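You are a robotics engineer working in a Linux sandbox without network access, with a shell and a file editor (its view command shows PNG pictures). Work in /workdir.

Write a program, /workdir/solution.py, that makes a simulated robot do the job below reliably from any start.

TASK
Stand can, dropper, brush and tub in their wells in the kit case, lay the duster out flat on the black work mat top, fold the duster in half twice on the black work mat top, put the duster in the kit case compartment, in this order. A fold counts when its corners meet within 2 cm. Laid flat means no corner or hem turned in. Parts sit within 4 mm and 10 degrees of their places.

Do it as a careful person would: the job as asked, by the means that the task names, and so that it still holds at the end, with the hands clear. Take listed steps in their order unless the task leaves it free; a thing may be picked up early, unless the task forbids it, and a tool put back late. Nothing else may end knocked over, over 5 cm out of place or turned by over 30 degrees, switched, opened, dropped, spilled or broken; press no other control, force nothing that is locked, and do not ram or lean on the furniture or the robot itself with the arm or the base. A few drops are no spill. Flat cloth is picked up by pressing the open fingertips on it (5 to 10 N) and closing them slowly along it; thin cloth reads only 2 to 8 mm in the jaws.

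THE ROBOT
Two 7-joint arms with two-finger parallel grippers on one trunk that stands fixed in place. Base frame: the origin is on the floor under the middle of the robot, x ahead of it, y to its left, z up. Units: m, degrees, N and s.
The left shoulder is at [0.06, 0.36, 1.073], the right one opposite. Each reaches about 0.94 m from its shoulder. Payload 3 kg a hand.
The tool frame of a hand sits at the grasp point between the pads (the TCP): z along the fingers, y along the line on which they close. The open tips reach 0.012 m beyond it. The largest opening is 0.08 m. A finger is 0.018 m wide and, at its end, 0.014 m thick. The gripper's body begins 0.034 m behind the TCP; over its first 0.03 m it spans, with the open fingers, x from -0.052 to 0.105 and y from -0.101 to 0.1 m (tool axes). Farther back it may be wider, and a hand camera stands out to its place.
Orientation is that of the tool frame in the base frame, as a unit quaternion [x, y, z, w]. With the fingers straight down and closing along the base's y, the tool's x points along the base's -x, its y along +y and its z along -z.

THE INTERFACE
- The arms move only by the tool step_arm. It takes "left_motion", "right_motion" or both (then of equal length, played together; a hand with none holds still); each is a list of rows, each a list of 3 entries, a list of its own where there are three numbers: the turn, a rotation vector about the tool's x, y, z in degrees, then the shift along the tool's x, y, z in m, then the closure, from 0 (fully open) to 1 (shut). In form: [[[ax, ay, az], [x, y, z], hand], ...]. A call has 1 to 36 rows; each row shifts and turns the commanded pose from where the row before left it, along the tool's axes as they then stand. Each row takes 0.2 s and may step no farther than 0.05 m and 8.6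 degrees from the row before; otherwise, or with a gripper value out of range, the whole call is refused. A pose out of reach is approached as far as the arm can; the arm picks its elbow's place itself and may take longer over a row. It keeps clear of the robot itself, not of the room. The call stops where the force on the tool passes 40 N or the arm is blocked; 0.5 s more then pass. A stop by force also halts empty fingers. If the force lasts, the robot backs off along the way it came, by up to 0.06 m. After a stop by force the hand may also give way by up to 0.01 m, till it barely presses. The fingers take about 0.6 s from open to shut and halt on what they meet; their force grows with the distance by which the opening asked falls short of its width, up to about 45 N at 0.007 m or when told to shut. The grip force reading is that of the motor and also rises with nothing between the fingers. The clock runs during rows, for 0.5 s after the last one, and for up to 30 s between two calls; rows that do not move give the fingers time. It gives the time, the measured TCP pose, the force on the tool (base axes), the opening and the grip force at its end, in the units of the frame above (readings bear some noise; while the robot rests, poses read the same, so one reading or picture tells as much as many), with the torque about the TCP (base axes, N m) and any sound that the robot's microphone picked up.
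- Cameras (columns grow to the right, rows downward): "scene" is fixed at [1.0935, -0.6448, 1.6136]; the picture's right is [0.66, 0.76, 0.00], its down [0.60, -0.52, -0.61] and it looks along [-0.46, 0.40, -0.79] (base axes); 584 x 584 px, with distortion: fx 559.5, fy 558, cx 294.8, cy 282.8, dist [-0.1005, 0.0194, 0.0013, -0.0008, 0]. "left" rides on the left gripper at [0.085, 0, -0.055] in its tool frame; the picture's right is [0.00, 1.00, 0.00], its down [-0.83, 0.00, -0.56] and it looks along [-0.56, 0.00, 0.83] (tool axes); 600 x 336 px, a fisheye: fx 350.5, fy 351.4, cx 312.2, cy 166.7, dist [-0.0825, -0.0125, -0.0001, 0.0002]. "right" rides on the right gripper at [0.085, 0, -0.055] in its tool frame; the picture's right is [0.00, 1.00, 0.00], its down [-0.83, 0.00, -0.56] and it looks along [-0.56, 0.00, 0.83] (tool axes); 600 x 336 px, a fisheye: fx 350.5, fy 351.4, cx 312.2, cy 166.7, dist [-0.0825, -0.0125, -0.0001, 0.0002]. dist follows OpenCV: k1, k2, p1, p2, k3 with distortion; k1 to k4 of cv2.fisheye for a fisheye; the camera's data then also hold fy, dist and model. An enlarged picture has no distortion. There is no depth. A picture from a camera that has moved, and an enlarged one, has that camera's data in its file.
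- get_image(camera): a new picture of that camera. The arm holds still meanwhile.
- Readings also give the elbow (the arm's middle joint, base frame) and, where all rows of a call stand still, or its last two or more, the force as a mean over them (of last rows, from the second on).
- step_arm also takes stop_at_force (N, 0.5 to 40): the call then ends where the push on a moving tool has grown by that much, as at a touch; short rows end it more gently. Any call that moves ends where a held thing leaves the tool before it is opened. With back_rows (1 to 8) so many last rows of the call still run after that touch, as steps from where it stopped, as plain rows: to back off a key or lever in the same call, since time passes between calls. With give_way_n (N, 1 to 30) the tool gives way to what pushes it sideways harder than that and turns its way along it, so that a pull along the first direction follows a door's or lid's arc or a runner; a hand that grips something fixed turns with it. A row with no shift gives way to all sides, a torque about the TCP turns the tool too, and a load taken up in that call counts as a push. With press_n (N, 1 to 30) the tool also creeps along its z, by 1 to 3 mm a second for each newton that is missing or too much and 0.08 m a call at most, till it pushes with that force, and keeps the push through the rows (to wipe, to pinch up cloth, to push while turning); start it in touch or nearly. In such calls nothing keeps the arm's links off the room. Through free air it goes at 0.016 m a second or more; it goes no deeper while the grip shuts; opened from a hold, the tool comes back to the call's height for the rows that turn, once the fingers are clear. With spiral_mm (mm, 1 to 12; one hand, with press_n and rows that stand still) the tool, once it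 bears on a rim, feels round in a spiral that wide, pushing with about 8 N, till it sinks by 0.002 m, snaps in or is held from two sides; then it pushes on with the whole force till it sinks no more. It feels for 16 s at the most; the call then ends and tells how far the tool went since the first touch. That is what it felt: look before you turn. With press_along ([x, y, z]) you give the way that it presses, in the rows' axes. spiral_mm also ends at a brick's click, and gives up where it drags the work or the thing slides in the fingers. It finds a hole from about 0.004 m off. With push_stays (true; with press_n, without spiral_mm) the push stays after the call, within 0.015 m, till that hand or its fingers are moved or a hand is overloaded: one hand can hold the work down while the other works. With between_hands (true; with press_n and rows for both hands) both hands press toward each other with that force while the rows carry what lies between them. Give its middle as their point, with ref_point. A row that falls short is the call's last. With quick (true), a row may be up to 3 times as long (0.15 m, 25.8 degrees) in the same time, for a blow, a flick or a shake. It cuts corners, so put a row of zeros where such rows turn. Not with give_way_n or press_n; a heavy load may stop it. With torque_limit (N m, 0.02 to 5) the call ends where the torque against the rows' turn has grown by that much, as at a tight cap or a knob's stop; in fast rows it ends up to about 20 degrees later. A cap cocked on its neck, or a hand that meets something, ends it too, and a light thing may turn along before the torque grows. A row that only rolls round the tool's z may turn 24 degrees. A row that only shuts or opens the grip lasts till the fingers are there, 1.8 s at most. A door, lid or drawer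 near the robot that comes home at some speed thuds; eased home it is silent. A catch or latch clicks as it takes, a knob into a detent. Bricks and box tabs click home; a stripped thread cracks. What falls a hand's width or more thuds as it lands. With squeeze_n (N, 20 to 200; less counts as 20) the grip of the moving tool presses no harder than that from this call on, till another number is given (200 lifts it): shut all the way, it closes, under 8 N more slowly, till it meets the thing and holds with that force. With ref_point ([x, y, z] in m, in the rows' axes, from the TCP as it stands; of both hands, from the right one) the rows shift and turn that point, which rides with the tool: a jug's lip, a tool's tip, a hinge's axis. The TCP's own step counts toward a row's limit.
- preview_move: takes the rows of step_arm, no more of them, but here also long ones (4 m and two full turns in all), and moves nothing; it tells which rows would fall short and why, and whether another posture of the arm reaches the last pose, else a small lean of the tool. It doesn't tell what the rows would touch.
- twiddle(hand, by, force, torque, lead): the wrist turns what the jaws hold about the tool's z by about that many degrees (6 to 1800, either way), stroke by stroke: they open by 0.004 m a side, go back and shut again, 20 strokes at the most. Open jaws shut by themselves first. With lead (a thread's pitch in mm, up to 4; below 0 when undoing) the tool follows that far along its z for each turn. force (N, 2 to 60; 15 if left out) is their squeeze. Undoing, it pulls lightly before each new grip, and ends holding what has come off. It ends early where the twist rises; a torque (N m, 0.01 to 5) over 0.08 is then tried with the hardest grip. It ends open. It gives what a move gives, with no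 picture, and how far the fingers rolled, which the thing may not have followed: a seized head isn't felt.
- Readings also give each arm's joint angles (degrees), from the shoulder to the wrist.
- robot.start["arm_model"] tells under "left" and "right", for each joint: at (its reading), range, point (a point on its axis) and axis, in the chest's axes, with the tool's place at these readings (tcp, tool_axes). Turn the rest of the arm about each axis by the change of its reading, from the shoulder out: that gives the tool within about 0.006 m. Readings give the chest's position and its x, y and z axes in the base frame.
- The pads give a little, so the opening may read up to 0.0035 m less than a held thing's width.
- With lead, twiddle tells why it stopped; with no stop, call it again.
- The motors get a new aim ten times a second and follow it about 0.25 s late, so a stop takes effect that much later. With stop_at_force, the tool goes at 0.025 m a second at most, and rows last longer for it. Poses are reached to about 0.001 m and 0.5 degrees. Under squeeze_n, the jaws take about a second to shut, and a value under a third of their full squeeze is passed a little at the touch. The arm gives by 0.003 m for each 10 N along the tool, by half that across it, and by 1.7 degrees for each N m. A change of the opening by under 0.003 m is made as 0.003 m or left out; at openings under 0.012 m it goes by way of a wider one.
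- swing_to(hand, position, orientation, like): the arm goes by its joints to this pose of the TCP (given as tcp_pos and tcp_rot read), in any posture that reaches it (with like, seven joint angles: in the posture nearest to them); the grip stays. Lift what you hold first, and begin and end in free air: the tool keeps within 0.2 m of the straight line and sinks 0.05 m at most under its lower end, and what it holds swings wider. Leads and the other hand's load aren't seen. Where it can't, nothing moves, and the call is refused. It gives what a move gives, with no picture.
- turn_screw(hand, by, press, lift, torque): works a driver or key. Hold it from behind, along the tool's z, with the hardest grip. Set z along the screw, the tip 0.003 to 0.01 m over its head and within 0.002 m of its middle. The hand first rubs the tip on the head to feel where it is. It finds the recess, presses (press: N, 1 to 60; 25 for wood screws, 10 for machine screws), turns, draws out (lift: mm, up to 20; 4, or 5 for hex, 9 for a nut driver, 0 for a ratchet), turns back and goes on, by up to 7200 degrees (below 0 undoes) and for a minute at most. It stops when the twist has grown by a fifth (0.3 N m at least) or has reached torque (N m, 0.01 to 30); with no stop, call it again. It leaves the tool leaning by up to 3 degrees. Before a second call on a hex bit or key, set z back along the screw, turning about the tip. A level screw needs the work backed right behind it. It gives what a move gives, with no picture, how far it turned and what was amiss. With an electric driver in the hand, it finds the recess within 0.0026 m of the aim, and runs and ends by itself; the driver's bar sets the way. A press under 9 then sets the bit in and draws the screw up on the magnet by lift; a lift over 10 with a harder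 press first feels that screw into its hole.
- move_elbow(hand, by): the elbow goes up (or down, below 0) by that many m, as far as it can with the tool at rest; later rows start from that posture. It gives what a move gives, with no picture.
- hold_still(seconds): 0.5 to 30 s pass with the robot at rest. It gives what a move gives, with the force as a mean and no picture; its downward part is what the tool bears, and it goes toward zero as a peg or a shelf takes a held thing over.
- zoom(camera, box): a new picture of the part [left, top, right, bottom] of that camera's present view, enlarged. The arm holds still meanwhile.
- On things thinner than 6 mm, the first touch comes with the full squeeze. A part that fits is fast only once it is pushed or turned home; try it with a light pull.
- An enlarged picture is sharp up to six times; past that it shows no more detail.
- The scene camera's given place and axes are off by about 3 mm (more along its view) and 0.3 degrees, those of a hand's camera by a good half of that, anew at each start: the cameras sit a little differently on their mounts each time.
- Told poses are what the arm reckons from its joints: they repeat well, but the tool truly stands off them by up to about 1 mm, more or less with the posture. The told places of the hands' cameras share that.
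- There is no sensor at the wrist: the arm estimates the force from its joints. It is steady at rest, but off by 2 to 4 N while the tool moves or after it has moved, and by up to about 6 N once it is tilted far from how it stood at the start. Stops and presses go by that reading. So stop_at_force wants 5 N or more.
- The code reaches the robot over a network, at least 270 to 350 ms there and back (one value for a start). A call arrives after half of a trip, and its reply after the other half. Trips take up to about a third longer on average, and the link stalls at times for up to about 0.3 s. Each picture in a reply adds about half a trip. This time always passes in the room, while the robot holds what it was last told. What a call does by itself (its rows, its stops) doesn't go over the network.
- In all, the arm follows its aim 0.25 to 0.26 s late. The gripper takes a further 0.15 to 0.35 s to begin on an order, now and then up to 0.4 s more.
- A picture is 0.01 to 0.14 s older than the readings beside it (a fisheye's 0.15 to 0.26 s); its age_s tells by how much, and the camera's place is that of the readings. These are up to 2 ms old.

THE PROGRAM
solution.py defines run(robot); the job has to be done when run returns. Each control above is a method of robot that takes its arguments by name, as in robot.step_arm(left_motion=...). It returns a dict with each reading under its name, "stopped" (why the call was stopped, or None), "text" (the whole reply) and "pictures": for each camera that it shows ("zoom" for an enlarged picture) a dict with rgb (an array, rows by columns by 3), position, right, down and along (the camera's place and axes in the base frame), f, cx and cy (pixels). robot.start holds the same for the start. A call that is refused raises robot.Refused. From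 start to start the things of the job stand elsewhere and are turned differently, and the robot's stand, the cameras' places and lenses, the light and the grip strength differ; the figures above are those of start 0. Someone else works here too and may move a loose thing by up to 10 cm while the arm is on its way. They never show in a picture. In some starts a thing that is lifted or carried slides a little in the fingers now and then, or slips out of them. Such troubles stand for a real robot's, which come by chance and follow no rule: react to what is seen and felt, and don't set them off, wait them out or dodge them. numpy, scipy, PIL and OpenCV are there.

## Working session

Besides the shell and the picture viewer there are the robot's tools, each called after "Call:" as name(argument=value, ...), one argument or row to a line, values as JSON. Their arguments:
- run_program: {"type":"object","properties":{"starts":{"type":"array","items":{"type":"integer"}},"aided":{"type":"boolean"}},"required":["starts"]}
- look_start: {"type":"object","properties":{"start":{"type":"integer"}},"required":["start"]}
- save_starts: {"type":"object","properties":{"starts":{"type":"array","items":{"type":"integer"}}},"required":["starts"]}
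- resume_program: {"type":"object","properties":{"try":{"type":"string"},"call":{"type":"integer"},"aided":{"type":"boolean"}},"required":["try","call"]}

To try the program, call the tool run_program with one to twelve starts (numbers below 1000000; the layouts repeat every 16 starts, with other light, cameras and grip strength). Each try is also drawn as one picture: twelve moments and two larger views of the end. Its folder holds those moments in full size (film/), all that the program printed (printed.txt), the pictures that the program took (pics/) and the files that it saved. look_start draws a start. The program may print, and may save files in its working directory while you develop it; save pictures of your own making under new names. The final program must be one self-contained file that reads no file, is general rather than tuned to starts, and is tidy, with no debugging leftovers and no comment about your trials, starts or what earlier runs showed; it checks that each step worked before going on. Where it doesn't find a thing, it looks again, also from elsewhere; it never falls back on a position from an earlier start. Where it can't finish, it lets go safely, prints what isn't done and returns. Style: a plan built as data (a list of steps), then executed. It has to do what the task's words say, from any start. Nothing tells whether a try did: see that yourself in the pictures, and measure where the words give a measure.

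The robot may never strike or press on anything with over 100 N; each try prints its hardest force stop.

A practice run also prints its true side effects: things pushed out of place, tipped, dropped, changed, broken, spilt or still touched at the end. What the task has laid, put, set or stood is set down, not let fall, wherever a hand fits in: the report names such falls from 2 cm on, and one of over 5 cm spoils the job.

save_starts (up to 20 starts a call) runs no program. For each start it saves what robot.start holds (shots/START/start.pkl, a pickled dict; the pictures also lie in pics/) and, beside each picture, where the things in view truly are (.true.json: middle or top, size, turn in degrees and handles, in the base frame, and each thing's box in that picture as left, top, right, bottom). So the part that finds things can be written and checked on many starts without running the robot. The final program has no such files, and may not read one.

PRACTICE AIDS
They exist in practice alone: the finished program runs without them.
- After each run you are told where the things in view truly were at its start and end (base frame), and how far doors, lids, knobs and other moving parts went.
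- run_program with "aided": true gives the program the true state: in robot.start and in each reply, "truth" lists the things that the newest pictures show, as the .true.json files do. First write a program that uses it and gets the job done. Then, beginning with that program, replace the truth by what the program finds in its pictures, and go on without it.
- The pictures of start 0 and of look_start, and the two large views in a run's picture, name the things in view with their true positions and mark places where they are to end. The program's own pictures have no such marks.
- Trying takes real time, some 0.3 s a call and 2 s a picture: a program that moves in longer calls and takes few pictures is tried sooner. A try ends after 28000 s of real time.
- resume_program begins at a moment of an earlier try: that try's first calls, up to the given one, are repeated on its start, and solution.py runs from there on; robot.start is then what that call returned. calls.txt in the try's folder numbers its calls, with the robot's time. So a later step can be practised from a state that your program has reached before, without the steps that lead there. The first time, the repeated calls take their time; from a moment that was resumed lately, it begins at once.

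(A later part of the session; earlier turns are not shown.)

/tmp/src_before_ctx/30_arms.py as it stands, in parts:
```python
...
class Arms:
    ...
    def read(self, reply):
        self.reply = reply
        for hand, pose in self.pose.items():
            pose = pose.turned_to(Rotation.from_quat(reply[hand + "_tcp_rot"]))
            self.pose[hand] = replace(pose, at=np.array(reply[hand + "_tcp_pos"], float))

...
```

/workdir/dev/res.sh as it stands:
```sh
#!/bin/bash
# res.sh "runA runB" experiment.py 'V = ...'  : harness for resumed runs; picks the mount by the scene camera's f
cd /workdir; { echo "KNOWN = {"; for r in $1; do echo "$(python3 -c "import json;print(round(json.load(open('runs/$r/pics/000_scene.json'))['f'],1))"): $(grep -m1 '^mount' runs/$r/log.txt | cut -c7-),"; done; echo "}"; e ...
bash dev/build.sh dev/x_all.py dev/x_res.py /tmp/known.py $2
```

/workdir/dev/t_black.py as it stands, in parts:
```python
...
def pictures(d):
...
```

Call:
run_program(
  starts=[211,212,213,223,209,5,6,7,216,220,4,10],
  aided=true,
)

```text
start 211: the program ran to its end; ended at 391 s after 180 calls; force stops 0; side effects: none; picture: runs/088_start211/film.png
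truly, at the start (base frame, m): spray can middle [0.933, -0.355, 0.794], turned -153.0 degrees; oil dropper middle [0.583, -0.359, 0.777], turned -29.0 degrees; dusting brush middle [0.645, -0.38, 0.785], turned -97.0 degrees; swab tub middle [0.722, -0.35, 0.779], turned -81.0 degrees; duster middle [0.676, 0.133, 0.756], its own corners [[0.591, 0.223, 0.746], [0.574, 0.04, 0.745], [0.784, 0.044, 0.745], [0.783, 0.225, 0.745]], 55% lying open; black work mat top top [0.73, -0.145, 0.742], turned -90.0 degrees; kit case compartment top [0.675, -0.517, 0.744], turned -90.0 degrees; rag dish middle [0.679, 0.133, 0.751], turned -89.0 degrees; new battery middle [0.62, 0.288, 0.771], turned -82.0 degrees; thick lens middle [0.718, 0.36, 0.85], turned -90.0 degrees; reflector cup middle [0.718, 0.36, 0.833], turned -90.0 degrees; lantern head middle [0.718, 0.36, 0.825], turned -90.0 degrees; kit case middle [0.71, -0.517, 0.757], turned -90.0 degrees
truly, at the end (base frame, m): spray can middle [0.8, -0.447, 0.798], turned -142.0 degrees; oil dropper middle [0.8, -0.493, 0.781], turned 31.0 degrees; dusting brush middle [0.801, -0.534, 0.789], turned -65.0 degrees; swab tub middle [0.8, -0.586, 0.783], turned -41.0 degrees; duster middle [0.667, -0.522, 0.749], its own corners [[0.722, -0.456, 0.748], [0.724, -0.449, 0.745], [0.72, -0.448, 0.747], [0.712, -0.451, 0.749]], 26% lying open; black work mat top top [0.73, -0.145, 0.742], turned -90.0 degrees; kit case compartment top [0.676, -0.519, 0.744], turned -90.0 degrees; thick lens middle [0.718, 0.36, 0.85], turned -90.0 degrees; reflector cup middle [0.718, 0.36, 0.833], turned -90.0 degrees; lantern head middle [0.718, 0.36, 0.825], turned -90.0 degrees; kit case middle [0.711, -0.519, 0.757], turned -90.0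 degrees; new battery middle [0.62, 0.288, 0.771], turned -82.0 degrees; lantern body middle [0.718, 0.36, 0.769], turned -90.0 degrees; sponge middle [0.2, -0.67, 0.776]
all done
f1 [7,2][1,0] w4.0/4.2 bulge left 16 f2 17 [[-7,6],[1,0],[3,-8],[3,3]] w8.5 end 13

start 212: the program ran to its end; ended at 406 s after 196 calls; force stops 0; side effects: none; picture: runs/088_start212/film.png
truly, at the start (base frame, m): spray can middle [0.896, -0.428, 0.794], turned 105.0 degrees; oil dropper middle [0.709, -0.367, 0.777], turned 77.0 degrees; dusting brush middle [0.78, -0.343, 0.785], turned 126.0 degrees; swab tub middle [0.847, -0.353, 0.779], turned 93.0 degrees; duster middle [0.672, 0.145, 0.756], its own corners [[0.592, 0.24, 0.746], [0.564, 0.058, 0.745], [0.774, 0.051, 0.745], [0.784, 0.231, 0.745]], 54% lying open; black work mat top top [0.73, -0.145, 0.742], turned -90.0 degrees; kit case compartment top [0.675, -0.517, 0.744], turned -90.0 degrees; rag dish middle [0.674, 0.145, 0.751], turned -92.0 degrees; new battery middle [0.62, 0.288, 0.771], turned -82.0 degrees; sponge middle [0.2, -0.67, 0.776]; kit case middle [0.71, -0.517, 0.757], turned -90.0 degrees; thick lens middle [0.718, 0.36, 0.85], turned -90.0 degrees
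truly, at the end (base frame, m): spray can middle [0.8, -0.447, 0.798], turned 115.0 degrees; oil dropper middle [0.801, -0.492, 0.781], turned 156.0 degrees; dusting brush middle [0.8, -0.533, 0.789], turned 135.0 degrees; swab tub middle [0.801, -0.587, 0.783], turned -51.0 degrees; duster middle [0.674, -0.516, 0.748], its own corners [[0.745, -0.459, 0.747], [0.743, -0.454, 0.745], [0.743, -0.456, 0.747], [0.726, -0.448, 0.75]], 27% lying open; black work mat top top [0.73, -0.145, 0.742], turned -90.0 degrees; kit case compartment top [0.675, -0.518, 0.744], turned -90.0 degrees; thick lens middle [0.718, 0.36, 0.85], turned -90.0 degrees; reflector cup middle [0.718, 0.36, 0.833], turned -90.0 degrees; lantern head middle [0.718, 0.36, 0.825], turned -90.0 degrees; light puck middle [0.718, 0.36, 0.826], turned -90.0 degrees; kit case middle [0.71, -0.518, 0.757], turned -90.0 degrees; new battery middle [0.62, 0.288, 0.771], turned -82.0 degrees; lantern body middle [0.718, 0.36, 0.769], turned -90.0 degrees; sponge middle [0.2, -0.67, 0.776]
stand the tub in its well: stopped in row 5 (right hand): the held thing left the tool
all done
f1 [9,0][2,1] w3.1/3.9 f2 24 [[-9,9],[3,-3],[5,-10],[1,4]] w9.0 end 22

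start 213: the program ran to its end; ended at 344 s after 169 calls; force stops 0; side effects: none; picture: runs/088_start213/film.png
truly, at the start (base frame, m): spray can middle [0.881, -0.376, 0.794], turned 160.0 degrees; oil dropper middle [0.586, -0.354, 0.777], turned 40.0 degrees; dusting brush middle [0.667, -0.329, 0.786], turned -104.0 degrees; swab tub middle [0.732, -0.362, 0.779], turned -95.0 degrees; duster middle [0.668, 0.14, 0.756], its own corners [[0.582, 0.23, 0.746], [0.566, 0.047, 0.745], [0.776, 0.052, 0.745], [0.774, 0.233, 0.745]], 54% lying open; black work mat top top [0.73, -0.145, 0.742], turned -90.0 degrees; kit case compartment top [0.675, -0.517, 0.744], turned -90.0 degrees; rag dish middle [0.67, 0.14, 0.751], turned -89.0 degrees; kit case middle [0.71, -0.517, 0.757], turned -90.0 degrees; new battery middle [0.62, 0.288, 0.771], turned -82.0 degrees; thick lens middle [0.718, 0.36, 0.85], turned -90.0 degrees; reflector cup middle [0.718, 0.36, 0.833], turned -90.0 degrees; lantern head middle [0.718, 0.36, 0.825], turned -90.0 degrees
truly, at the end (base frame, m): spray can middle [0.8, -0.445, 0.798], turned 160.0 degrees; oil dropper middle [0.8, -0.491, 0.781], turned 100.0 degrees; dusting brush middle [0.8, -0.532, 0.789], turned -63.0 degrees; swab tub middle [0.799, -0.584, 0.783], turned -46.0 degrees; duster middle [0.671, -0.512, 0.749], its own corners [[0.752, -0.462, 0.745], [0.738, -0.457, 0.745], [0.719, -0.439, 0.75], [0.729, -0.437, 0.751]], 29% lying open; black work mat top top [0.73, -0.145, 0.742], turned -90.0 degrees; kit case compartment top [0.675, -0.517, 0.744], turned -90.0 degrees; thick lens middle [0.718, 0.36, 0.85], turned -90.0 degrees; lantern head middle [0.718, 0.36, 0.825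], turned -90.0 degrees; kit case middle [0.71, -0.517, 0.757], turned -90.0 degrees; new battery middle [0.62, 0.288, 0.771], turned -82.0 degrees; lantern body middle [0.718, 0.36, 0.769], turned -90.0 degrees; sponge middle [0.2, -0.67, 0.776]
all done
f1 [7,4][3,5] w3.5/3.5 f2 31 [[-5,10],[-13,8],[7,-15],[11,-3]] w8.4 end 41

start 223: the program ran to its end; ended at 396 s after 176 calls; force stops 0; side effects: none; picture: runs/088_start223/film.png
truly, at the start (base frame, m): spray can middle [0.836, -0.36, 0.794], turned -116.0 degrees; oil dropper middle [0.583, -0.36, 0.777], turned -171.0 degrees; dusting brush middle [0.677, -0.369, 0.785], turned 157.0 degrees; swab tub middle [0.757, -0.357, 0.779], turned -82.0 degrees; duster middle [0.677, 0.149, 0.756], its own corners [[0.595, 0.242, 0.746], [0.57, 0.06, 0.745], [0.78, 0.056, 0.745], [0.787, 0.236, 0.745]], 54% lying open; black work mat top top [0.73, -0.145, 0.742], turned -90.0 degrees; kit case compartment top [0.675, -0.517, 0.744], turned -90.0 degrees; rag dish middle [0.679, 0.148, 0.751], turned -92.0 degrees; new battery middle [0.62, 0.288, 0.771], turned -82.0 degrees; thick lens middle [0.718, 0.36, 0.85], turned -90.0 degrees; reflector cup middle [0.718, 0.36, 0.833], turned -90.0 degrees; lantern head middle [0.718, 0.36, 0.825], turned -90.0 degrees; kit case middle [0.71, -0.517, 0.757], turned -90.0 degrees; scrap tray middle [0.862, 0.26, 0.755], turned -90.0 degrees; lantern body middle [0.718, 0.36, 0.769], turned -90.0 degrees; sponge middle [0.2, -0.67, 0.776]
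truly, at the end (base frame, m): spray can middle [0.799, -0.445, 0.798], turned -116.0 degrees; oil dropper middle [0.8, -0.49, 0.781], turned -111.0 degrees; dusting brush middle [0.8, -0.532, 0.789], turned -163.0 degrees; swab tub middle [0.8, -0.584, 0.783], turned -23.0 degrees; duster middle [0.67, -0.515, 0.749], its own corners [[0.741, -0.455, 0.746], [0.734, -0.454, 0.745], [0.734, -0.448, 0.747], [0.731, -0.452, 0.748]], 26% lying open; black work mat top top [0.73, -0.145, 0.742], turned -90.0 degrees; kit case compartment top [0.675, -0.517, 0.744], turned -90.0 degrees; thick lens middle [0.718, 0.36, 0.85], turned -90.0 degrees; reflector cup middle [0.718, 0.36, 0.833], turned -90.0 degrees; lantern head middle [0.718, 0.36, 0.825], turned -90.0 degrees; kit case middle [0.71, -0.517, 0.757], turned -90.0 degrees; new battery middle [0.62, 0.288, 0.771], turned -82.0 degrees; lantern body middle [0.718, 0.36, 0.769], turned -90.0 degrees; sponge middle [0.2, -0.67, 0.776]
all done
f1 [8,2][2,2] w3.3/4.5 bulge left 25 bulge left 16 f2 10 [[-3,3],[-1,1],[-2,-5],[6,0]] w3.9 end 11

start 209: the program ran to its end; ended at 366 s after 173 calls; force stops 0; side effects: none; picture: runs/088_start209/film.png
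truly, at the start (base frame, m): spray can middle [0.773, -0.356, 0.794], turned -177.0 degrees; oil dropper middle [0.687, -0.364, 0.777], turned 154.0 degrees; dusting brush middle [0.614, -0.33, 0.786], turned 77.0 degrees; swab tub middle [0.942, -0.356, 0.779], turned -161.0 degrees; duster middle [0.738, 0.13, 0.756], its own corners [[0.653, 0.221, 0.746], [0.634, 0.039, 0.745], [0.844, 0.04, 0.745], [0.845, 0.221, 0.745]], 54% lying open; black work mat top top [0.78, -0.145, 0.742], turned -90.0 degrees; kit case compartment top [0.725, -0.517, 0.744], turned -90.0 degrees
truly, at the end (base frame, m): spray can middle [0.849, -0.444, 0.798], turned -178.0 degrees; oil dropper middle [0.85, -0.491, 0.781], turned 133.0 degrees; dusting brush middle [0.85, -0.531, 0.789], turned 118.0 degrees; swab tub middle [0.849, -0.585, 0.783], turned -120.0 degrees; duster middle [0.717, -0.518, 0.749], its own corners [[0.776, -0.446, 0.748], [0.781, -0.451, 0.745], [0.756, -0.439, 0.747], [0.757, -0.438, 0.749]], 27% lying open; black work mat top top [0.78, -0.145, 0.742], turned -90.0 degrees; kit case compartment top [0.725, -0.517, 0.744], turned -90.0 degrees; thick lens middle [0.768, 0.36, 0.85], turned -90.0 degrees; new battery middle [0.67, 0.288, 0.771], turned -82.0 degrees; reflector cup middle [0.768, 0.36, 0.833], turned -90.0 degrees; lantern head middle [0.768, 0.36, 0.825], turned -90.0 degrees; kit case middle [0.76, -0.517, 0.757], turned -90.0 degrees; sponge middle [0.25, -0.67, 0.776]; lantern body middle [0.768, 0.36, 0.769], turned -90.0 degrees
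all done
f1 [3,3][6,3] w3.2/3.8 f2 34 [[-6,11],[-13,9],[8,-17],[11,-3]] w2.9 end 28

start 5: the program ran to its end; ended at 368 s after 170 calls; force stops 0; side effects: none; picture: runs/088_start5/film.png
truly, at the start (base frame, m): spray can middle [0.881, -0.376, 0.794], turned 160.0 degrees; oil dropper middle [0.586, -0.354, 0.777], turned 40.0 degrees; dusting brush middle [0.667, -0.329, 0.786], turned -104.0 degrees; swab tub middle [0.732, -0.362, 0.779], turned -95.0 degrees; duster middle [0.668, 0.14, 0.756], its own corners [[0.582, 0.23, 0.746], [0.566, 0.047, 0.745], [0.776, 0.052, 0.745], [0.774, 0.233, 0.745]], 54% lying open; black work mat top top [0.73, -0.145, 0.742], turned -90.0 degrees; kit case compartment top [0.675, -0.517, 0.744], turned -90.0 degrees; rag dish middle [0.67, 0.14, 0.751], turned -89.0 degrees; new battery middle [0.62, 0.288, 0.771], turned -82.0 degrees; thick lens middle [0.718, 0.36, 0.85], turned -90.0 degrees; reflector cup middle [0.718, 0.36, 0.833], turned -90.0 degrees; lantern head middle [0.718, 0.36, 0.825], turned -90.0 degrees; kit case middle [0.71, -0.517, 0.757], turned -90.0 degrees
truly, at the end (base frame, m): spray can middle [0.799, -0.445, 0.798], turned 160.0 degrees; oil dropper middle [0.8, -0.491, 0.781], turned 100.0 degrees; dusting brush middle [0.8, -0.532, 0.789], turned -64.0 degrees; swab tub middle [0.8, -0.585, 0.783], turned -45.0 degrees; duster middle [0.673, -0.506, 0.749], its own corners [[0.755, -0.458, 0.745], [0.741, -0.447, 0.745], [0.718, -0.428, 0.748], [0.72, -0.427, 0.75]], 29% lying open; black work mat top top [0.73, -0.145, 0.742], turned -90.0 degrees; kit case compartment top [0.675, -0.517, 0.744], turned -90.0 degrees; thick lens middle [0.718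, 0.36, 0.85], turned -90.0 degrees; reflector cup middle [0.718, 0.36, 0.833], turned -90.0 degrees; lantern head middle [0.718, 0.36, 0.825], turned -90.0 degrees; kit case middle [0.71, -0.517, 0.757], turned -90.0 degrees; new battery middle [0.62, 0.288, 0.771], turned -82.0 degrees; lantern body middle [0.718, 0.36, 0.769], turned -90.0 degrees; sponge middle [0.2, -0.67, 0.776]
all done
f1 [8,5][5,4] w3.6/3.7 f2 33 [[-7,9],[-13,8],[8,-17],[12,-1]] w9.4 end 48

start 6: the program ran to its end; ended at 436 s after 206 calls; force stops 0; side effects: none; picture: runs/088_start6/film.png
truly, at the start (base frame, m): spray can middle [0.936, -0.42, 0.794], turned 52.0 degrees; oil dropper middle [0.616, -0.37, 0.777], turned -17.0 degrees; dusting brush middle [0.557, -0.382, 0.785], turned -79.0 degrees; swab tub middle [0.767, -0.352, 0.779], turned 163.0 degrees; duster middle [0.676, 0.137, 0.756], its own corners [[0.582, 0.217, 0.746], [0.584, 0.033, 0.745], [0.793, 0.06, 0.745], [0.772, 0.24, 0.745]], 54% lying open; black work mat top top [0.73, -0.145, 0.742], turned -90.0 degrees; kit case compartment top [0.675, -0.517, 0.744], turned -90.0 degrees; rag dish middle [0.679, 0.137, 0.751], turned -83.0 degrees; new battery middle [0.62, 0.288, 0.771], turned -82.0 degrees; thick lens middle [0.718, 0.36, 0.85], turned -90.0 degrees; lantern head middle [0.718, 0.36, 0.825], turned -90.0 degrees; kit case middle [0.71, -0.517, 0.757], turned -90.0 degrees
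truly, at the end (base frame, m): spray can middle [0.8, -0.447, 0.798], turned 62.0 degrees; oil dropper middle [0.801, -0.492, 0.781], turned -76.0 degrees; dusting brush middle [0.801, -0.533, 0.789], turned -31.0 degrees; swab tub middle [0.8, -0.587, 0.783], turned 151.0 degrees; duster middle [0.672, -0.515, 0.749], its own corners [[0.73, -0.444, 0.745], [0.723, -0.437, 0.745], [0.712, -0.436, 0.748], [0.722, -0.443, 0.747]], 27% lying open; black work mat top top [0.73, -0.145, 0.742], turned -90.0 degrees; kit case compartment top [0.676, -0.518, 0.744], turned -90.0 degrees; thick lens middle [0.718, 0.36, 0.85], turned -90.0 degrees; lantern head middle [0.718, 0.36, 0.825], turned -90.0 degrees; kit case middle [0.711, -0.518, 0.757], turned -90.0 degrees; new battery middle [0.62, 0.288, 0.771], turned -82.0 degrees; lantern body middle [0.718, 0.36, 0.769], turned -90.0 degrees; sponge middle [0.2, -0.67, 0.776]
stand the tub in its well: stopped in row 5 (right hand): the held thing left the tool
all done
f1 [7,2][5,3] w3.3/4.5 f2 15 [[-1,3],[-9,1],[3,-5],[6,1]] w8.7 end 20

start 7: the program ran to its end; ended at 468 s after 213 calls; force stops 0; side effects: none; picture: runs/088_start7/film.png
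truly, at the start (base frame, m): spray can middle [0.898, -0.437, 0.794], turned -59.0 degrees; oil dropper middle [0.555, -0.325, 0.777], turned 127.0 degrees; dusting brush middle [0.614, -0.372, 0.785], turned -38.0 degrees; swab tub middle [0.821, -0.338, 0.779], turned 123.0 degrees; duster middle [0.67, 0.126, 0.756], its own corners [[0.59, 0.221, 0.746], [0.562, 0.039, 0.745], [0.772, 0.032, 0.745], [0.782, 0.213, 0.745]], 54% lying open; black work mat top top [0.73, -0.145, 0.742], turned -90.0 degrees; kit case compartment top [0.675, -0.517, 0.744], turned -90.0 degrees; rag dish middle [0.672, 0.126, 0.751], turned -92.0 degrees; thick lens middle [0.718, 0.36, 0.85], turned -90.0 degrees; reflector cup middle [0.718, 0.36, 0.833], turned -90.0 degrees; lantern head middle [0.718, 0.36, 0.825], turned -90.0 degrees; new battery middle [0.62, 0.288, 0.771], turned -82.0 degrees; lantern body middle [0.718, 0.36, 0.769], turned -90.0 degrees; scrap tray middle [0.862, 0.26, 0.755], turned -90.0 degrees; kit case middle [0.71, -0.517, 0.757], turned -90.0 degrees
truly, at the end (base frame, m): spray can middle [0.801, -0.445, 0.798], turned -61.0 degrees; oil dropper middle [0.8, -0.491, 0.781], turned -173.0 degrees; dusting brush middle [0.8, -0.531, 0.789], turned -8.0 degrees; swab tub middle [0.801, -0.584, 0.783], turned 152.0 degrees; duster middle [0.669, -0.512, 0.749], its own corners [[0.73, -0.453, 0.747], [0.738, -0.448, 0.745], [0.725, -0.432, 0.749], [0.716, -0.443, 0.75]], 28% lying open; black work mat top top [0.73, -0.145, 0.742], turned -90.0 degrees; kit case compartment top [0.675, -0.517, 0.744], turned -90.0 degrees; thick lens middle [0.718, 0.36, 0.85], turned -90.0 degrees; reflector cup middle [0.718, 0.36, 0.833], turned -90.0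 degrees; lantern head middle [0.718, 0.36, 0.825], turned -90.0 degrees; kit case middle [0.71, -0.517, 0.757], turned -90.0 degrees; new battery middle [0.62, 0.288, 0.771], turned -82.0 degrees; lantern body middle [0.718, 0.36, 0.769], turned -90.0 degrees; sponge middle [0.2, -0.67, 0.776]
stand the can in its well: stopped in row 4 (right hand): the held thing left the tool
all done
f1 [5,5][5,6] w3.6/4.0 bulge left 23 f2 30 [[-10,4],[2,7],[14,-14],[-5,4]] w8.6 end 23

start 216: the program ran to its end; ended at 379 s after 184 calls; force stops 0; side effects: none; picture: runs/088_start216/film.png
truly, at the start (base frame, m): spray can middle [0.843, -0.365, 0.794], turned -91.0 degrees; oil dropper middle [0.934, -0.329, 0.777], turned 92.0 degrees; dusting brush middle [0.694, -0.348, 0.785], turned 26.0 degrees; swab tub middle [0.785, -0.347, 0.779], turned -89.0 degrees; duster middle [0.676, 0.139, 0.756], its own corners [[0.595, 0.234, 0.746], [0.568, 0.053, 0.745], [0.778, 0.045, 0.745], [0.787, 0.226, 0.745]], 54% lying open; black work mat top top [0.73, -0.145, 0.742], turned -90.0 degrees; kit case compartment top [0.675, -0.517, 0.744], turned -90.0 degrees; kit case middle [0.71, -0.517, 0.757], turned -90.0 degrees; rag dish middle [0.678, 0.139, 0.751], turned -92.0 degrees; new battery middle [0.62, 0.288, 0.771], turned -82.0 degrees; thick lens middle [0.718, 0.36, 0.85], turned -90.0 degrees; reflector cup middle [0.718, 0.36, 0.833], turned -90.0 degrees; lantern head middle [0.718, 0.36, 0.825], turned -90.0 degrees
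truly, at the end (base frame, m): spray can middle [0.799, -0.445, 0.798], turned -92.0 degrees; oil dropper middle [0.8, -0.492, 0.781], turned 171.0 degrees; dusting brush middle [0.8, -0.531, 0.789], turned 55.0 degrees; swab tub middle [0.8, -0.586, 0.783], turned -89.0 degrees; duster middle [0.676, -0.512, 0.749], its own corners [[0.749, -0.459, 0.745], [0.743, -0.45, 0.745], [0.722, -0.433, 0.748], [0.743, -0.455, 0.747]], 28% lying open; black work mat top top [0.73, -0.145, 0.742], turned -90.0 degrees; kit case compartment top [0.675, -0.518, 0.744], turned -90.0 degrees; thick lens middle [0.718, 0.36, 0.85], turned -90.0 degrees; reflector cup middle [0.718, 0.36, 0.833], turned -90.0 degrees; lantern head middle [0.718, 0.36, 0.825], turned -90.0 degrees; kit case middle [0.71, -0.518, 0.757], turned -90.0 degrees; new battery middle [0.62, 0.288, 0.771], turned -82.0 degrees; lantern body middle [0.718, 0.36, 0.769], turned -90.0 degrees; sponge middle [0.2, -0.67, 0.776]
all done
f1 [6,6][4,3] w3.2/4.0 f2 30 [[4,0],[-18,10],[3,-11],[11,0]] w8.6 end 38

start 220: the program ran to its end; ended at 468 s after 211 calls; force stops 0; side effects: none; picture: runs/088_start220/film.png
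truly, at the start (base frame, m): spray can middle [0.795, -0.376, 0.794], turned -94.0 degrees; oil dropper middle [0.859, -0.375, 0.777], turned 65.0 degrees; dusting brush middle [0.942, -0.28, 0.785], turned 164.0 degrees; swab tub middle [0.664, -0.358, 0.779], turned -119.0 degrees; duster middle [0.677, 0.145, 0.756], its own corners [[0.593, 0.236, 0.746], [0.573, 0.054, 0.745], [0.783, 0.055, 0.745], [0.786, 0.236, 0.745]], 52% lying open; black work mat top top [0.73, -0.145, 0.742], turned -90.0 degrees; kit case compartment top [0.675, -0.517, 0.744], turned -90.0 degrees; rag dish middle [0.68, 0.145, 0.751], turned -90.0 degrees; new battery middle [0.62, 0.288, 0.771], turned -82.0 degrees; thick lens middle [0.718, 0.36, 0.85], turned -90.0 degrees; kit case middle [0.71, -0.517, 0.757], turned -90.0 degrees; reflector cup middle [0.718, 0.36, 0.833], turned -90.0 degrees; lantern head middle [0.718, 0.36, 0.825], turned -90.0 degrees
truly, at the end (base frame, m): spray can middle [0.8, -0.445, 0.798], turned -93.0 degrees; oil dropper middle [0.8, -0.49, 0.781], turned -145.0 degrees; dusting brush middle [0.799, -0.53, 0.789], turned -154.0 degrees; swab tub middle [0.801, -0.584, 0.783], turned 84.0 degrees; duster middle [0.667, -0.513, 0.748], its own corners [[0.735, -0.451, 0.745], [0.721, -0.444, 0.745], [0.71, -0.437, 0.747], [0.711, -0.432, 0.75]], 28% lying open; black work mat top top [0.73, -0.145, 0.742], turned -90.0 degrees; kit case compartment top [0.676, -0.517, 0.744], turned -90.0 degrees; thick lens middle [0.718, 0.36, 0.85], turned -90.0 degrees; reflector cup middle [0.718, 0.36, 0.833], turned -90.0 degrees; lantern head middle [0.718, 0.36, 0.825], turned -90.0 degrees; kit case middle [0.711, -0.517, 0.757], turned -90.0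 degrees; new battery middle [0.62, 0.288, 0.771], turned -82.0 degrees; lantern body middle [0.718, 0.36, 0.769], turned -90.0 degrees; sponge middle [0.2, -0.67, 0.776]
stand the tub in its well: stopped in row 8 (right hand): the held thing left the tool
all done
f1 [7,1][2,0] w3.5/3.8 f2 15 [[-2,4],[-8,3],[2,-8],[7,1]] w10.7 end 31

start 4: the program ran to its end; ended at 351 s after 170 calls; force stops 0; side effects: none; picture: runs/088_start4/film.png
truly, at the start (base frame, m): spray can middle [0.896, -0.428, 0.794], turned 105.0 degrees; oil dropper middle [0.709, -0.367, 0.777], turned 77.0 degrees; dusting brush middle [0.78, -0.343, 0.785], turned 126.0 degrees; swab tub middle [0.847, -0.353, 0.779], turned 93.0 degrees; duster middle [0.672, 0.145, 0.756], its own corners [[0.592, 0.24, 0.746], [0.564, 0.058, 0.745], [0.774, 0.051, 0.745], [0.784, 0.231, 0.745]], 54% lying open; black work mat top top [0.73, -0.145, 0.742], turned -90.0 degrees; kit case compartment top [0.675, -0.517, 0.744], turned -90.0 degrees; kit case middle [0.71, -0.517, 0.757], turned -90.0 degrees; rag dish middle [0.674, 0.145, 0.751], turned -92.0 degrees; new battery middle [0.62, 0.288, 0.771], turned -82.0 degrees; thick lens middle [0.718, 0.36, 0.85], turned -90.0 degrees; reflector cup middle [0.718, 0.36, 0.833], turned -90.0 degrees; lantern head middle [0.718, 0.36, 0.825], turned -90.0 degrees; light puck middle [0.718, 0.36, 0.826], turned -90.0 degrees
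truly, at the end (base frame, m): spray can middle [0.797, -0.445, 0.798], turned 105.0 degrees; oil dropper middle [0.799, -0.491, 0.781], turned 167.0 degrees; dusting brush middle [0.799, -0.53, 0.789], turned 136.0 degrees; swab tub middle [0.8, -0.585, 0.783], turned 123.0 degrees; duster middle [0.669, -0.515, 0.748], its own corners [[0.733, -0.452, 0.746], [0.729, -0.446, 0.745], [0.724, -0.443, 0.747], [0.727, -0.45, 0.748]], 27% lying open; black work mat top top [0.73, -0.145, 0.742], turned -90.0 degrees; kit case compartment top [0.674, -0.517, 0.744], turned -90.0 degrees; thick lens middle [0.718, 0.36, 0.85], turned -90.0 degrees; reflector cup middle [0.718, 0.36, 0.833], turned -90.0 degrees; lantern head middle [0.718, 0.36, 0.825], turned -90.0 degrees; light puck middle [0.718, 0.36, 0.826], turned -90.0 degrees; kit case middle [0.709, -0.517, 0.757], turned -90.0 degrees; new battery middle [0.62, 0.288, 0.771], turned -82.0 degrees; lantern body middle [0.718, 0.36, 0.769], turned -90.0 degrees; sponge middle [0.2, -0.67, 0.776]
all done
f1 [8,2][1,3] w3.8/4.6 f2 13 [[1,3],[-6,3],[-1,-6],[7,1]] w11.8 end 13

start 10: the program ran to its end; ended at 374 s after 172 calls; force stops 0; side effects: none; picture: runs/088_start10/film.png
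truly, at the start (base frame, m): spray can middle [0.74, -0.37, 0.794], turned -71.0 degrees; oil dropper middle [0.909, -0.355, 0.777], turned -5.0 degrees; dusting brush middle [0.658, -0.367, 0.785], turned 4.0 degrees; swab tub middle [0.585, -0.333, 0.78], turned -92.0 degrees; duster middle [0.673, 0.13, 0.756], its own corners [[0.594, 0.225, 0.746], [0.565, 0.044, 0.745], [0.775, 0.035, 0.745], [0.786, 0.216, 0.745]], 54% lying open; black work mat top top [0.73, -0.145, 0.742], turned -90.0 degrees; kit case compartment top [0.675, -0.517, 0.744], turned -90.0 degrees; thick lens middle [0.718, 0.36, 0.85], turned -90.0 degrees; rag dish middle [0.676, 0.13, 0.751], turned -93.0 degrees; reflector cup middle [0.718, 0.36, 0.833], turned -90.0 degrees; lantern head middle [0.718, 0.36, 0.825], turned -90.0 degrees; new battery middle [0.62, 0.288, 0.771], turned -82.0 degrees; lantern body middle [0.718, 0.36, 0.769], turned -90.0 degrees; scrap tray middle [0.862, 0.26, 0.755], turned -90.0 degrees
truly, at the end (base frame, m): spray can middle [0.799, -0.445, 0.798], turned -70.0 degrees; oil dropper middle [0.799, -0.491, 0.781], turned 55.0 degrees; dusting brush middle [0.8, -0.532, 0.789], turned 34.0 degrees; swab tub middle [0.799, -0.586, 0.783], turned -52.0 degrees; duster middle [0.673, -0.51, 0.749], its own corners [[0.747, -0.464, 0.745], [0.738, -0.45, 0.745], [0.73, -0.443, 0.747], [0.724, -0.432, 0.748]], 29% lying open; black work mat top top [0.73, -0.145, 0.742], turned -90.0 degrees; kit case compartment top [0.675, -0.517, 0.744], turned -90.0 degrees; thick lens middle [0.718, 0.36, 0.85], turned -90.0 degrees; lantern head middle [0.718, 0.36, 0.825], turned -90.0 degrees; kit case middle [0.71, -0.517, 0.757], turned -90.0 degrees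; new battery middle [0.62, 0.288, 0.771], turned -82.0 degrees; lantern body middle [0.718, 0.36, 0.769], turned -90.0 degrees; sponge middle [0.2, -0.67, 0.776]
all done
f1 [7,-1][1,-1] w3.8/4.4 f2 21 [[-5,10],[-4,-1],[3,-9],[6,0]] w10.4 end 40
```

```bash
cd /workdir; python3 dev/t_f8.py '088_*'; for s in 213 5 209 216 4 6; do grep "===== fold the duster again" -A3 runs/088_start$s/log.txt | tail -2 | sed 's/press_along=[^|]*//; s/J\[[^]]*\]//g' | cut -c1-230; done; cat dev/t_lift.py
```

```text
088_10   21 strip a  -3  -1   1   3 t   1  -1 | lift a  -3  -2   2   3 t  12   5   5   8 | end a  -6  -4   5   6 t   9  -1  -9   1 | 4.9s  38g22 44g14 
088_209  34 strip a  -2  -3   3   2 t  -3   3 | lift a  -3  -2   4   1 t   2   7   3   4 | end a  -8 -14  11  11 t   9   7 -15  -1 | 5.6s  32g38 38g34 
088_211  17 strip a  -3  -0   0   3 t  -2   0 | lift a  -5   2   3   0 t  -5  -3  -5  -3 | end a  -7   1   4   3 t   4  -0  -8   3 | 6.7s  59g1 64g2  4g17 53g8  42g43 B
088_212  24 strip a  -4  -1   1   4 t   0   1 | lift a -16  10  14  -8 t   4 -11 -12   3 | end a -11   3   7   1 t   8  -3  -9   4 | 6.1s  66g1 7g1  55g1 59g0  31g33 51g3 
088_213  31 strip a  -4  -2   2   4 t  -4   5 | lift a  -9  -2   8   3 t  17  14   4  12 | end a  -6 -15   9  11 t   9   6 -14  -1 | 9.8s  35g24 46g6  35g34 
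088_216  30 strip a  -3  -2   2   3 t  -5   3 | lift a  -4  -4   5   3 t   7  13   5   9 | end a   4 -19   5  10 t   1   7 -10   2 | 11.6s  32g36 43g9  4g22 
088_220  15 strip a  -3  -1   1   3 t  -1  -0 | lift a  -5   0   3   2 t   5   3   2   7 | end a  -2  -8   3   7 t   4   2  -8   2 | 9.6s  35g28 84g3  38g30 
088_223  10 strip a  -4  -1   1   4 t  -2   2 | lift a  -6   1   3   1 t   6   5   3   8 | end a  -4  -1  -1   6 t   3   1  -5   2 | 11.7s  51g8 45g32  33g42  33g42 45g31 B
088_4    13 strip a  -4  -1   1   4 t  -2   3 | lift a  -5   1   2   2 t   7   5   2   9 | end a   0  -6  -0   6 t   3   2  -7   2 | 5.5s  38g18 46g23  38g18 46g24 
088_5    33 strip a  -4  -3   3   4 t  -5   4 | lift a  -4  -2   3   3 t   9  11   6  13 | end a  -9 -14  10  12 t   8   6 -16   1 | 7.4s  36g25 37g21  36g25 37g20 
088_6    15 strip a  -3  -3   3   3 t  -2   3 | lift a  -3  -3   4   2 t   7   6   3   9 | end a  -1  -9   4   6 t   3  -0  -5   2 | 4.8s  33g35 45g33  33g35 45g34 
088_7    30 strip a  -2  -3   3   2 t  -5   6 | lift a -12   5  14  -8 t  -1   4 -12   3 | end a -11   0  16  -6 t   2   7 -12   3 | 11.1s  68g3w0.01g21  4g14 64g0  4g22 B
#142 t=274.9 real=510 l4,r4,stop_at_force=7   | l [0.6337,-0.1181,0.7609] F[0.0,2.6,0.7] w0.0584 g0.0  R0.05 T0.30 | r [0.7341,-0.1487,0.7593] F[0.0,-1.6,-0.3] w0.0595 g0.1  R0.0 T0.29
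#143 t=284.7 real=545 l18,r18,press_n=12,| l [0.6365,-0.1204,0.7586] F[-0.8,1.7,11.9] w0.0035 g24.3  R0.1 T0.38 | r [0.7372,-0.149,0.7576] F[-3.0,-1.9,13.5] w0.0046 g6.7  R-0.15 T0.12
#144 t=301.7 real=567 l4,r4,stop_at_force=7   | l [0.6325,-0.1191,0.7606] F[1.4,1.2,0.8] w0.0588 g0.1  R-0.09 T0.30 | r [0.7334,-0.1496,0.759] F[-1.7,-1.8,0.3] w0.0604 g0.0  R-0.09 T0.32
#145 t=309.1 real=591 l18,r18,press_n=12,| l [0.6355,-0.1214,0.7584] F[1.5,0.0,12.3] w0.0036 g25.4  R0.05 T0.21 | r [0.7377,-0.1494,0.7575] F[-3.2,-2.0,11.5] w0.0037 g21.9  R-0.21 T0.27
    extra {'left hand out of reach, approached as far as the arm can': 'row 27 (row 27: the arm would meet the other arm; short by 0.011 m and 0.0 degrees)'}
#145 t=297.8 real=547 l6,r6,stop_at_force=7   | l [0.6765,-0.1196,0.7607] F[-0.6,0.2,2.1] w0.06 g0.0  R-0.11 T0.10 | r [0.7753,-0.1504,0.7603] F[-0.8,-0.3,-0.3] w0.0609 g0.1  R0.04 T-0.04
#156 t=306.2 real=542 l4,r4,stop_at_force=7   | l [0.6418,-0.1184,0.76] F[0.0,2.5,-0.5] w0.0583 g0.0  R-0.08 T0.31 | r [0.7426,-0.1484,0.7591] F[0.5,0.5,0.2] w0.0608 g0.1  R0.19 T0.11
#157 t=317.8 real=579 l18,r18,press_n=12,| l [0.6446,-0.1197,0.7587] F[1.3,1.2,11.2] w0.0032 g36.8  R0.07 T0.24 | r [0.7458,-0.1472,0.7573] F[0.2,3.3,12.0] w0.0043 g9.8  R-0.1 T-0.08
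#144 t=289.7 real=519 l4,r4,stop_at_force=7   | l [0.6317,-0.1188,0.7614] F[0.8,0.1,0.8] w0.06 g0.1  R-0.12 T0.16 | r [0.7314,-0.1521,0.7596] F[0.1,0.1,0.2] w0.0588 g0.0  R-0.07 T-0.08
#145 t=295.2 real=537 l18,r18,press_n=12,| l [0.6339,-0.1202,0.7579] F[3.0,1.2,12.2] w0.0038 g18.8  R0.04 T0.03 | r [0.735,-0.1521,0.7576] F[-1.3,-0.6,13.5] w0.0046 g23.8  R-0.1 T-0.06
#180 t=376.6 real=620 l4,r4,stop_at_force=7   | l [0.6339,-0.1195,0.7626] F[-1.2,-1.6,0.4] w0.0588 g0.0  R-0.07 T-0.14 | r [0.732,-0.1493,0.7596] F[1.3,-1.3,-0.8] w0.0603 g0.1  R0.16 T0.01
#181 t=381.4 real=637 l18,r18,press_n=12,| l [0.6371,-0.1214,0.759] F[-0.7,-0.8,11.9] w0.0033 g35.2  R-0.07 T-0.10 | r [0.7357,-0.1495,0.7573] F[-0.7,-1.3,12.1] w0.0045 g33.8  R-0.22 T-0.08
exec(open('/workdir/dev/t_black.py').read().split("if __name__")[0])
ims=[]
for run in sys.argv[1:]:
    P=list(pictures('/workdir/runs/'+run))
    k=next(i for i,(p,m,ls) in enumerate(P) if any('JUDGE 3 3' in l for l in ls))
    c=[p for p,m,ls in P[k:] if p.endswith('right.png')][:2]
    for p in c:
        im=cv2.resize(cv2.imread(p)[130:336,200:420],None,fx=1.7,fy=1.7,interpolation=cv2.INTER_CUBIC); cv2.putText(im,run[9:],(3,14),0,0.5,(255,255,255),1); ims.append(im)
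cols=4; ims+= [np.zeros_like(ims[0])]*(-len(ims)%cols)
cv2.imwrite('/tmp/m.png',np.vstack([np.hstack(ims[i:i+cols]) for i in range(0,len(ims),cols)]))
```

```bash
cd /workdir; python3 -c "import mujoco" 2>&1 | tail -1; cat > dev/t_lift2.py <<'E'
exec(open('/workdir/dev/t_black.py').read().split("if __name__")[0])
ims=[]
for run in sys.argv[1:]:
    P=list(pictures('/workdir/runs/'+run))
    k=next(i for i,(p,m,ls) in enumerate(P) if any('JUDGE 3 3' in l for l in ls))
    c=[p for p,m,ls in P[k:] if p.endswith('right.png')][:1]
    for p in c:
        im=cv2.resize(cv2.imread(p)[150:336,215:405],None,fx=2,fy=2,interpolation=cv2.INTER_CUBIC); cv2.putText(im,run[9:],(3,14),0,0.5,(255,255,255),1); ims.append(im)
cols=4; ims+= [np.zeros_like(ims[0])]*(-len(ims)%cols)
cv2.imwrite('/tmp/m.png',np.vstack([np.hstack(ims[i:i+cols]) for i in range(0,len(ims),cols)]))
E
python3 dev/t_lift2.py 088_start{213,5,209,216} 088_start{4,6,223,220} 088_start{10,212,7,211}
```

```text
(no output)
```

View /tmp/m.png

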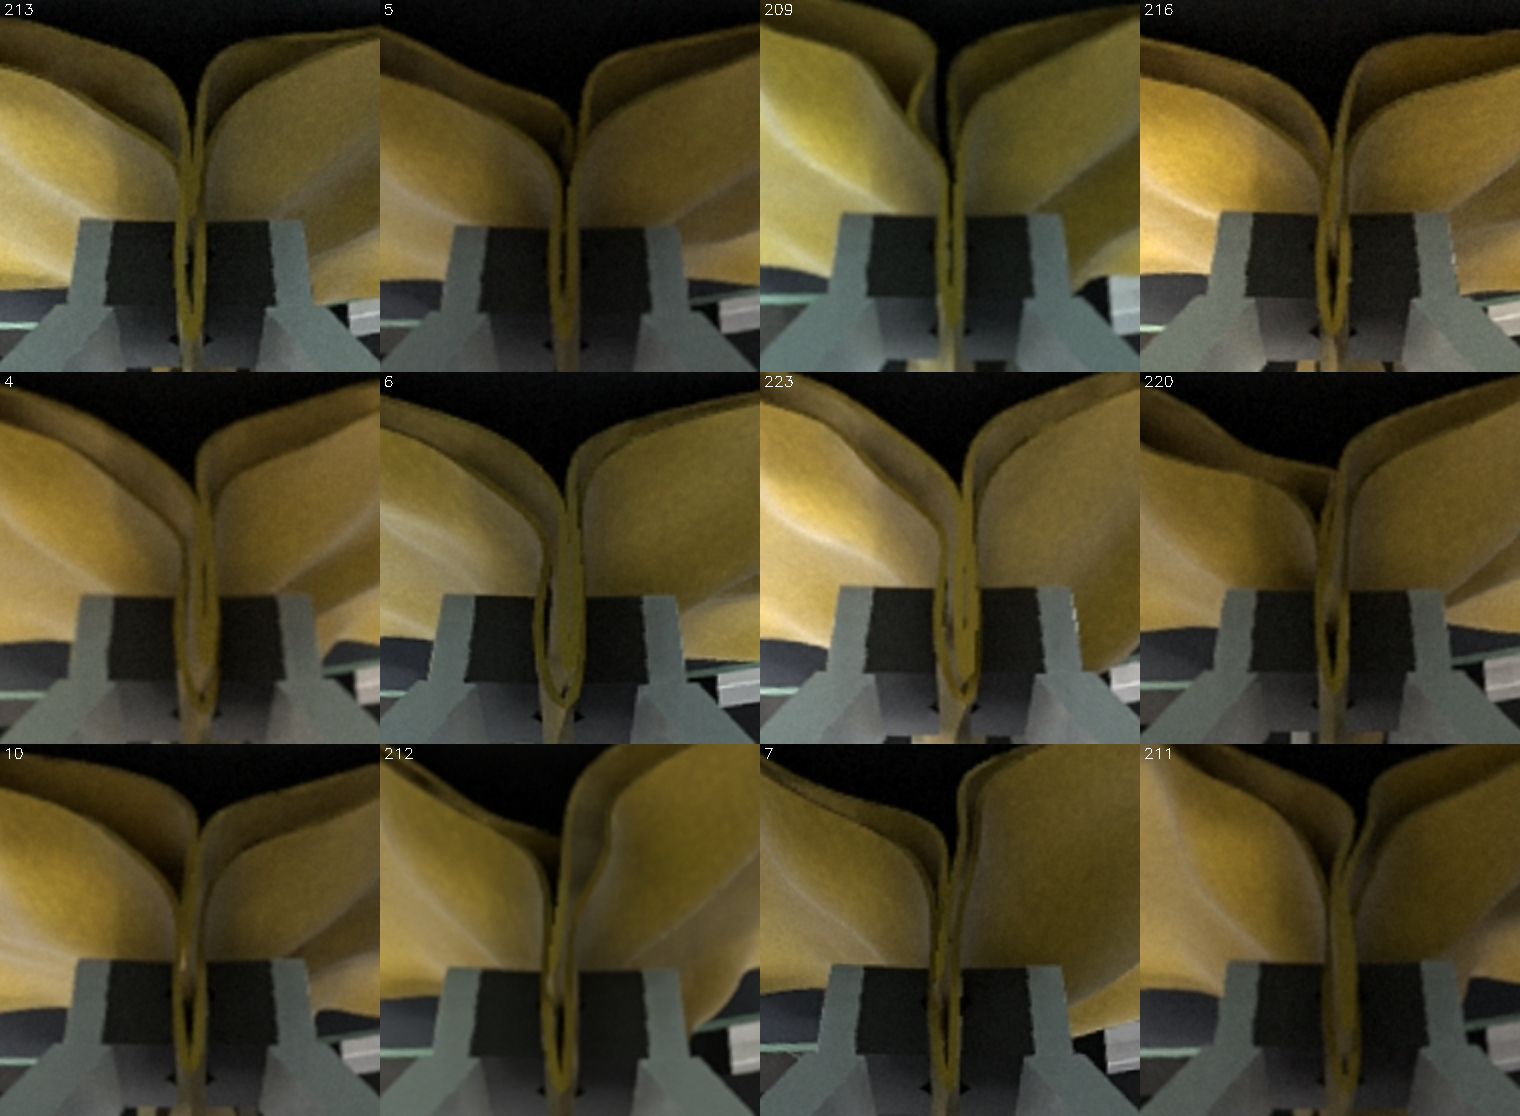

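```bash
cd /workdir; cat dev/x_res.py dev/g.sh; cat dev/x_g1.py | head -50; grep -n "===== fold the duster again" runs/088_start{213,5,216,209,7,212}/log.txt
```

```text
def resumed(robot, stage):
    b = Bench(Spy(robot)); f = b.eyes.first['scene']['f']
    b.eyes.mount['right'] = np.array(KNOWN[min(KNOWN, key=lambda k: abs(k - f))])
    b.mat = Frame(np.array(TRUTH['black work mat top']['top'][:2]), 0); b.case = Frame(np.array(TRUTH['kit case compartment']['top'][:2]) + [0.124, 0], 0)
    D = Duster(b); D.stage = stage; around = D.on_mat(0, 0, MAT_Z)
    D.outline = find_duster(b.eyes.zoom('right', around, 0.2), around, 0.26)
    return b, D
def local(D):
    C = own()[:, :2]; Q = D.outline.corners()[:, :2]; m = C.mean(0); Q = np.roll(Q, -np.linalg.norm(Q-m, axis=1).argmin(), 0)
    v = unit(Q[1]-Q[2]+Q[0]-Q[3]); return mm((C-m) @ np.array([[v[1], -v[0]], v]).T) + str(maxd(own()))
#!/bin/bash
cd /workdir; bash dev/res.sh "068_start4 068_start5 068_start6 068_start7 068_start9 068_start10 068_start14" dev/$1.py "V = $2"
def run(robot):
    b, D = resumed(robot, STRIP); A = b.arms; H = D.hands; STATE['order'] = [3, 2, 1, 0]
    corners = D.outline.corners(FOLD_HEADING + 180)
    closed, opened = corners[:2].mean(0), corners[2:].mean(0)
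    toward = unit(corners[2] - corners[3]); across = np.cross(toward, UP)
    def leaning(hand, point, lean, side):
        return nip(hand, point, bearing(toward), bearing(across) - 90 - 90 * side, V.get('gap', STRIP_GAP), -side * lean * across[:2], TOUCH_Z + 0.001, leeway=0)
    def both(il, ll, ir, lr): return {'left': leaning('left', closed - il * across, ll, 1), 'right': leaning('right', opened + ir * across, lr, -1)}
    def show(tag):
        for c in SHOULDERS: b.eyes.look(c)
        C = own(); t = unit(np.cross(UP, A.pose['left'].at - A.pose['right'].at)); a = np.cross(t, UP)
        if tag == 'lift': print(tag, mm((C - A.pose['right'].at) @ t), mm((C - A.pose['right'].at) @ a), [round(A.width(h) * 1e3, 1) for h in SHOULDERS], end=' ')
        else: print(tag, mm((C - C[3]) @ t), mm((C - C[3]) @ a), maxd(C), end=' ')
    if V.get('probe'):
        H.hover({h: p.shifted(0.03 * UP) for h, p in both(0, 24, 0, 24).items()})
        def ok(P):
            W = A.between({h: [p] for h, p in P.items()}, 0.1, 20)
            r = A.robot.preview_move(**{h+'_motion': A.rows(h, w) for h, w in W.items()}); t = ' '.join(str(v) for k, v in r.items() if 'fall short' in k)
            return '.' if not t else 'c' if 'other arm' in t or 'meet' in t else 'r' if 'reach' in t else '?'
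        print(round(np.linalg.norm(closed - opened), 3), *[f"{ll}/{ir}:" + ''.join(ok(both(0.01, ll, ir / 1000, lr)) for lr in (14, 10, 7, 4, 0)) for ll in (25, 15) for ir in (9, 13, 17, 21)])
    H.pinch(both(*V['nips']), thickest=0.0055, leeway=0)
    length, turn = (DUSTER_SIDE - V.get('gap', STRIP_GAP)) / 2 + 0.005, -10
    toward = heading(bearing(toward) + turn)
    if V.get('early'): H.lift(0.008); H.grip_anew(SHOULDERS)
    H.lift(0.04); show('lift'); H.lift(length + 0.03)
    H.drape(trailing_drape(length), end=D.on_mat(-0.06, -0.09, 0.765), toward=toward, turn=turn, trail=20); show('end')
runs/088_start213/log.txt:235:===== fold the duster again call 140
runs/088_start5/log.txt:237:===== fold the duster again call 142
runs/088_start216/log.txt:261:===== fold the duster again call 154
runs/088_start209/log.txt:238:===== fold the duster again call 143
runs/088_start7/log.txt:325:===== fold the duster again call 177
runs/088_start212/log.txt:296:===== fold the duster again call 165
```

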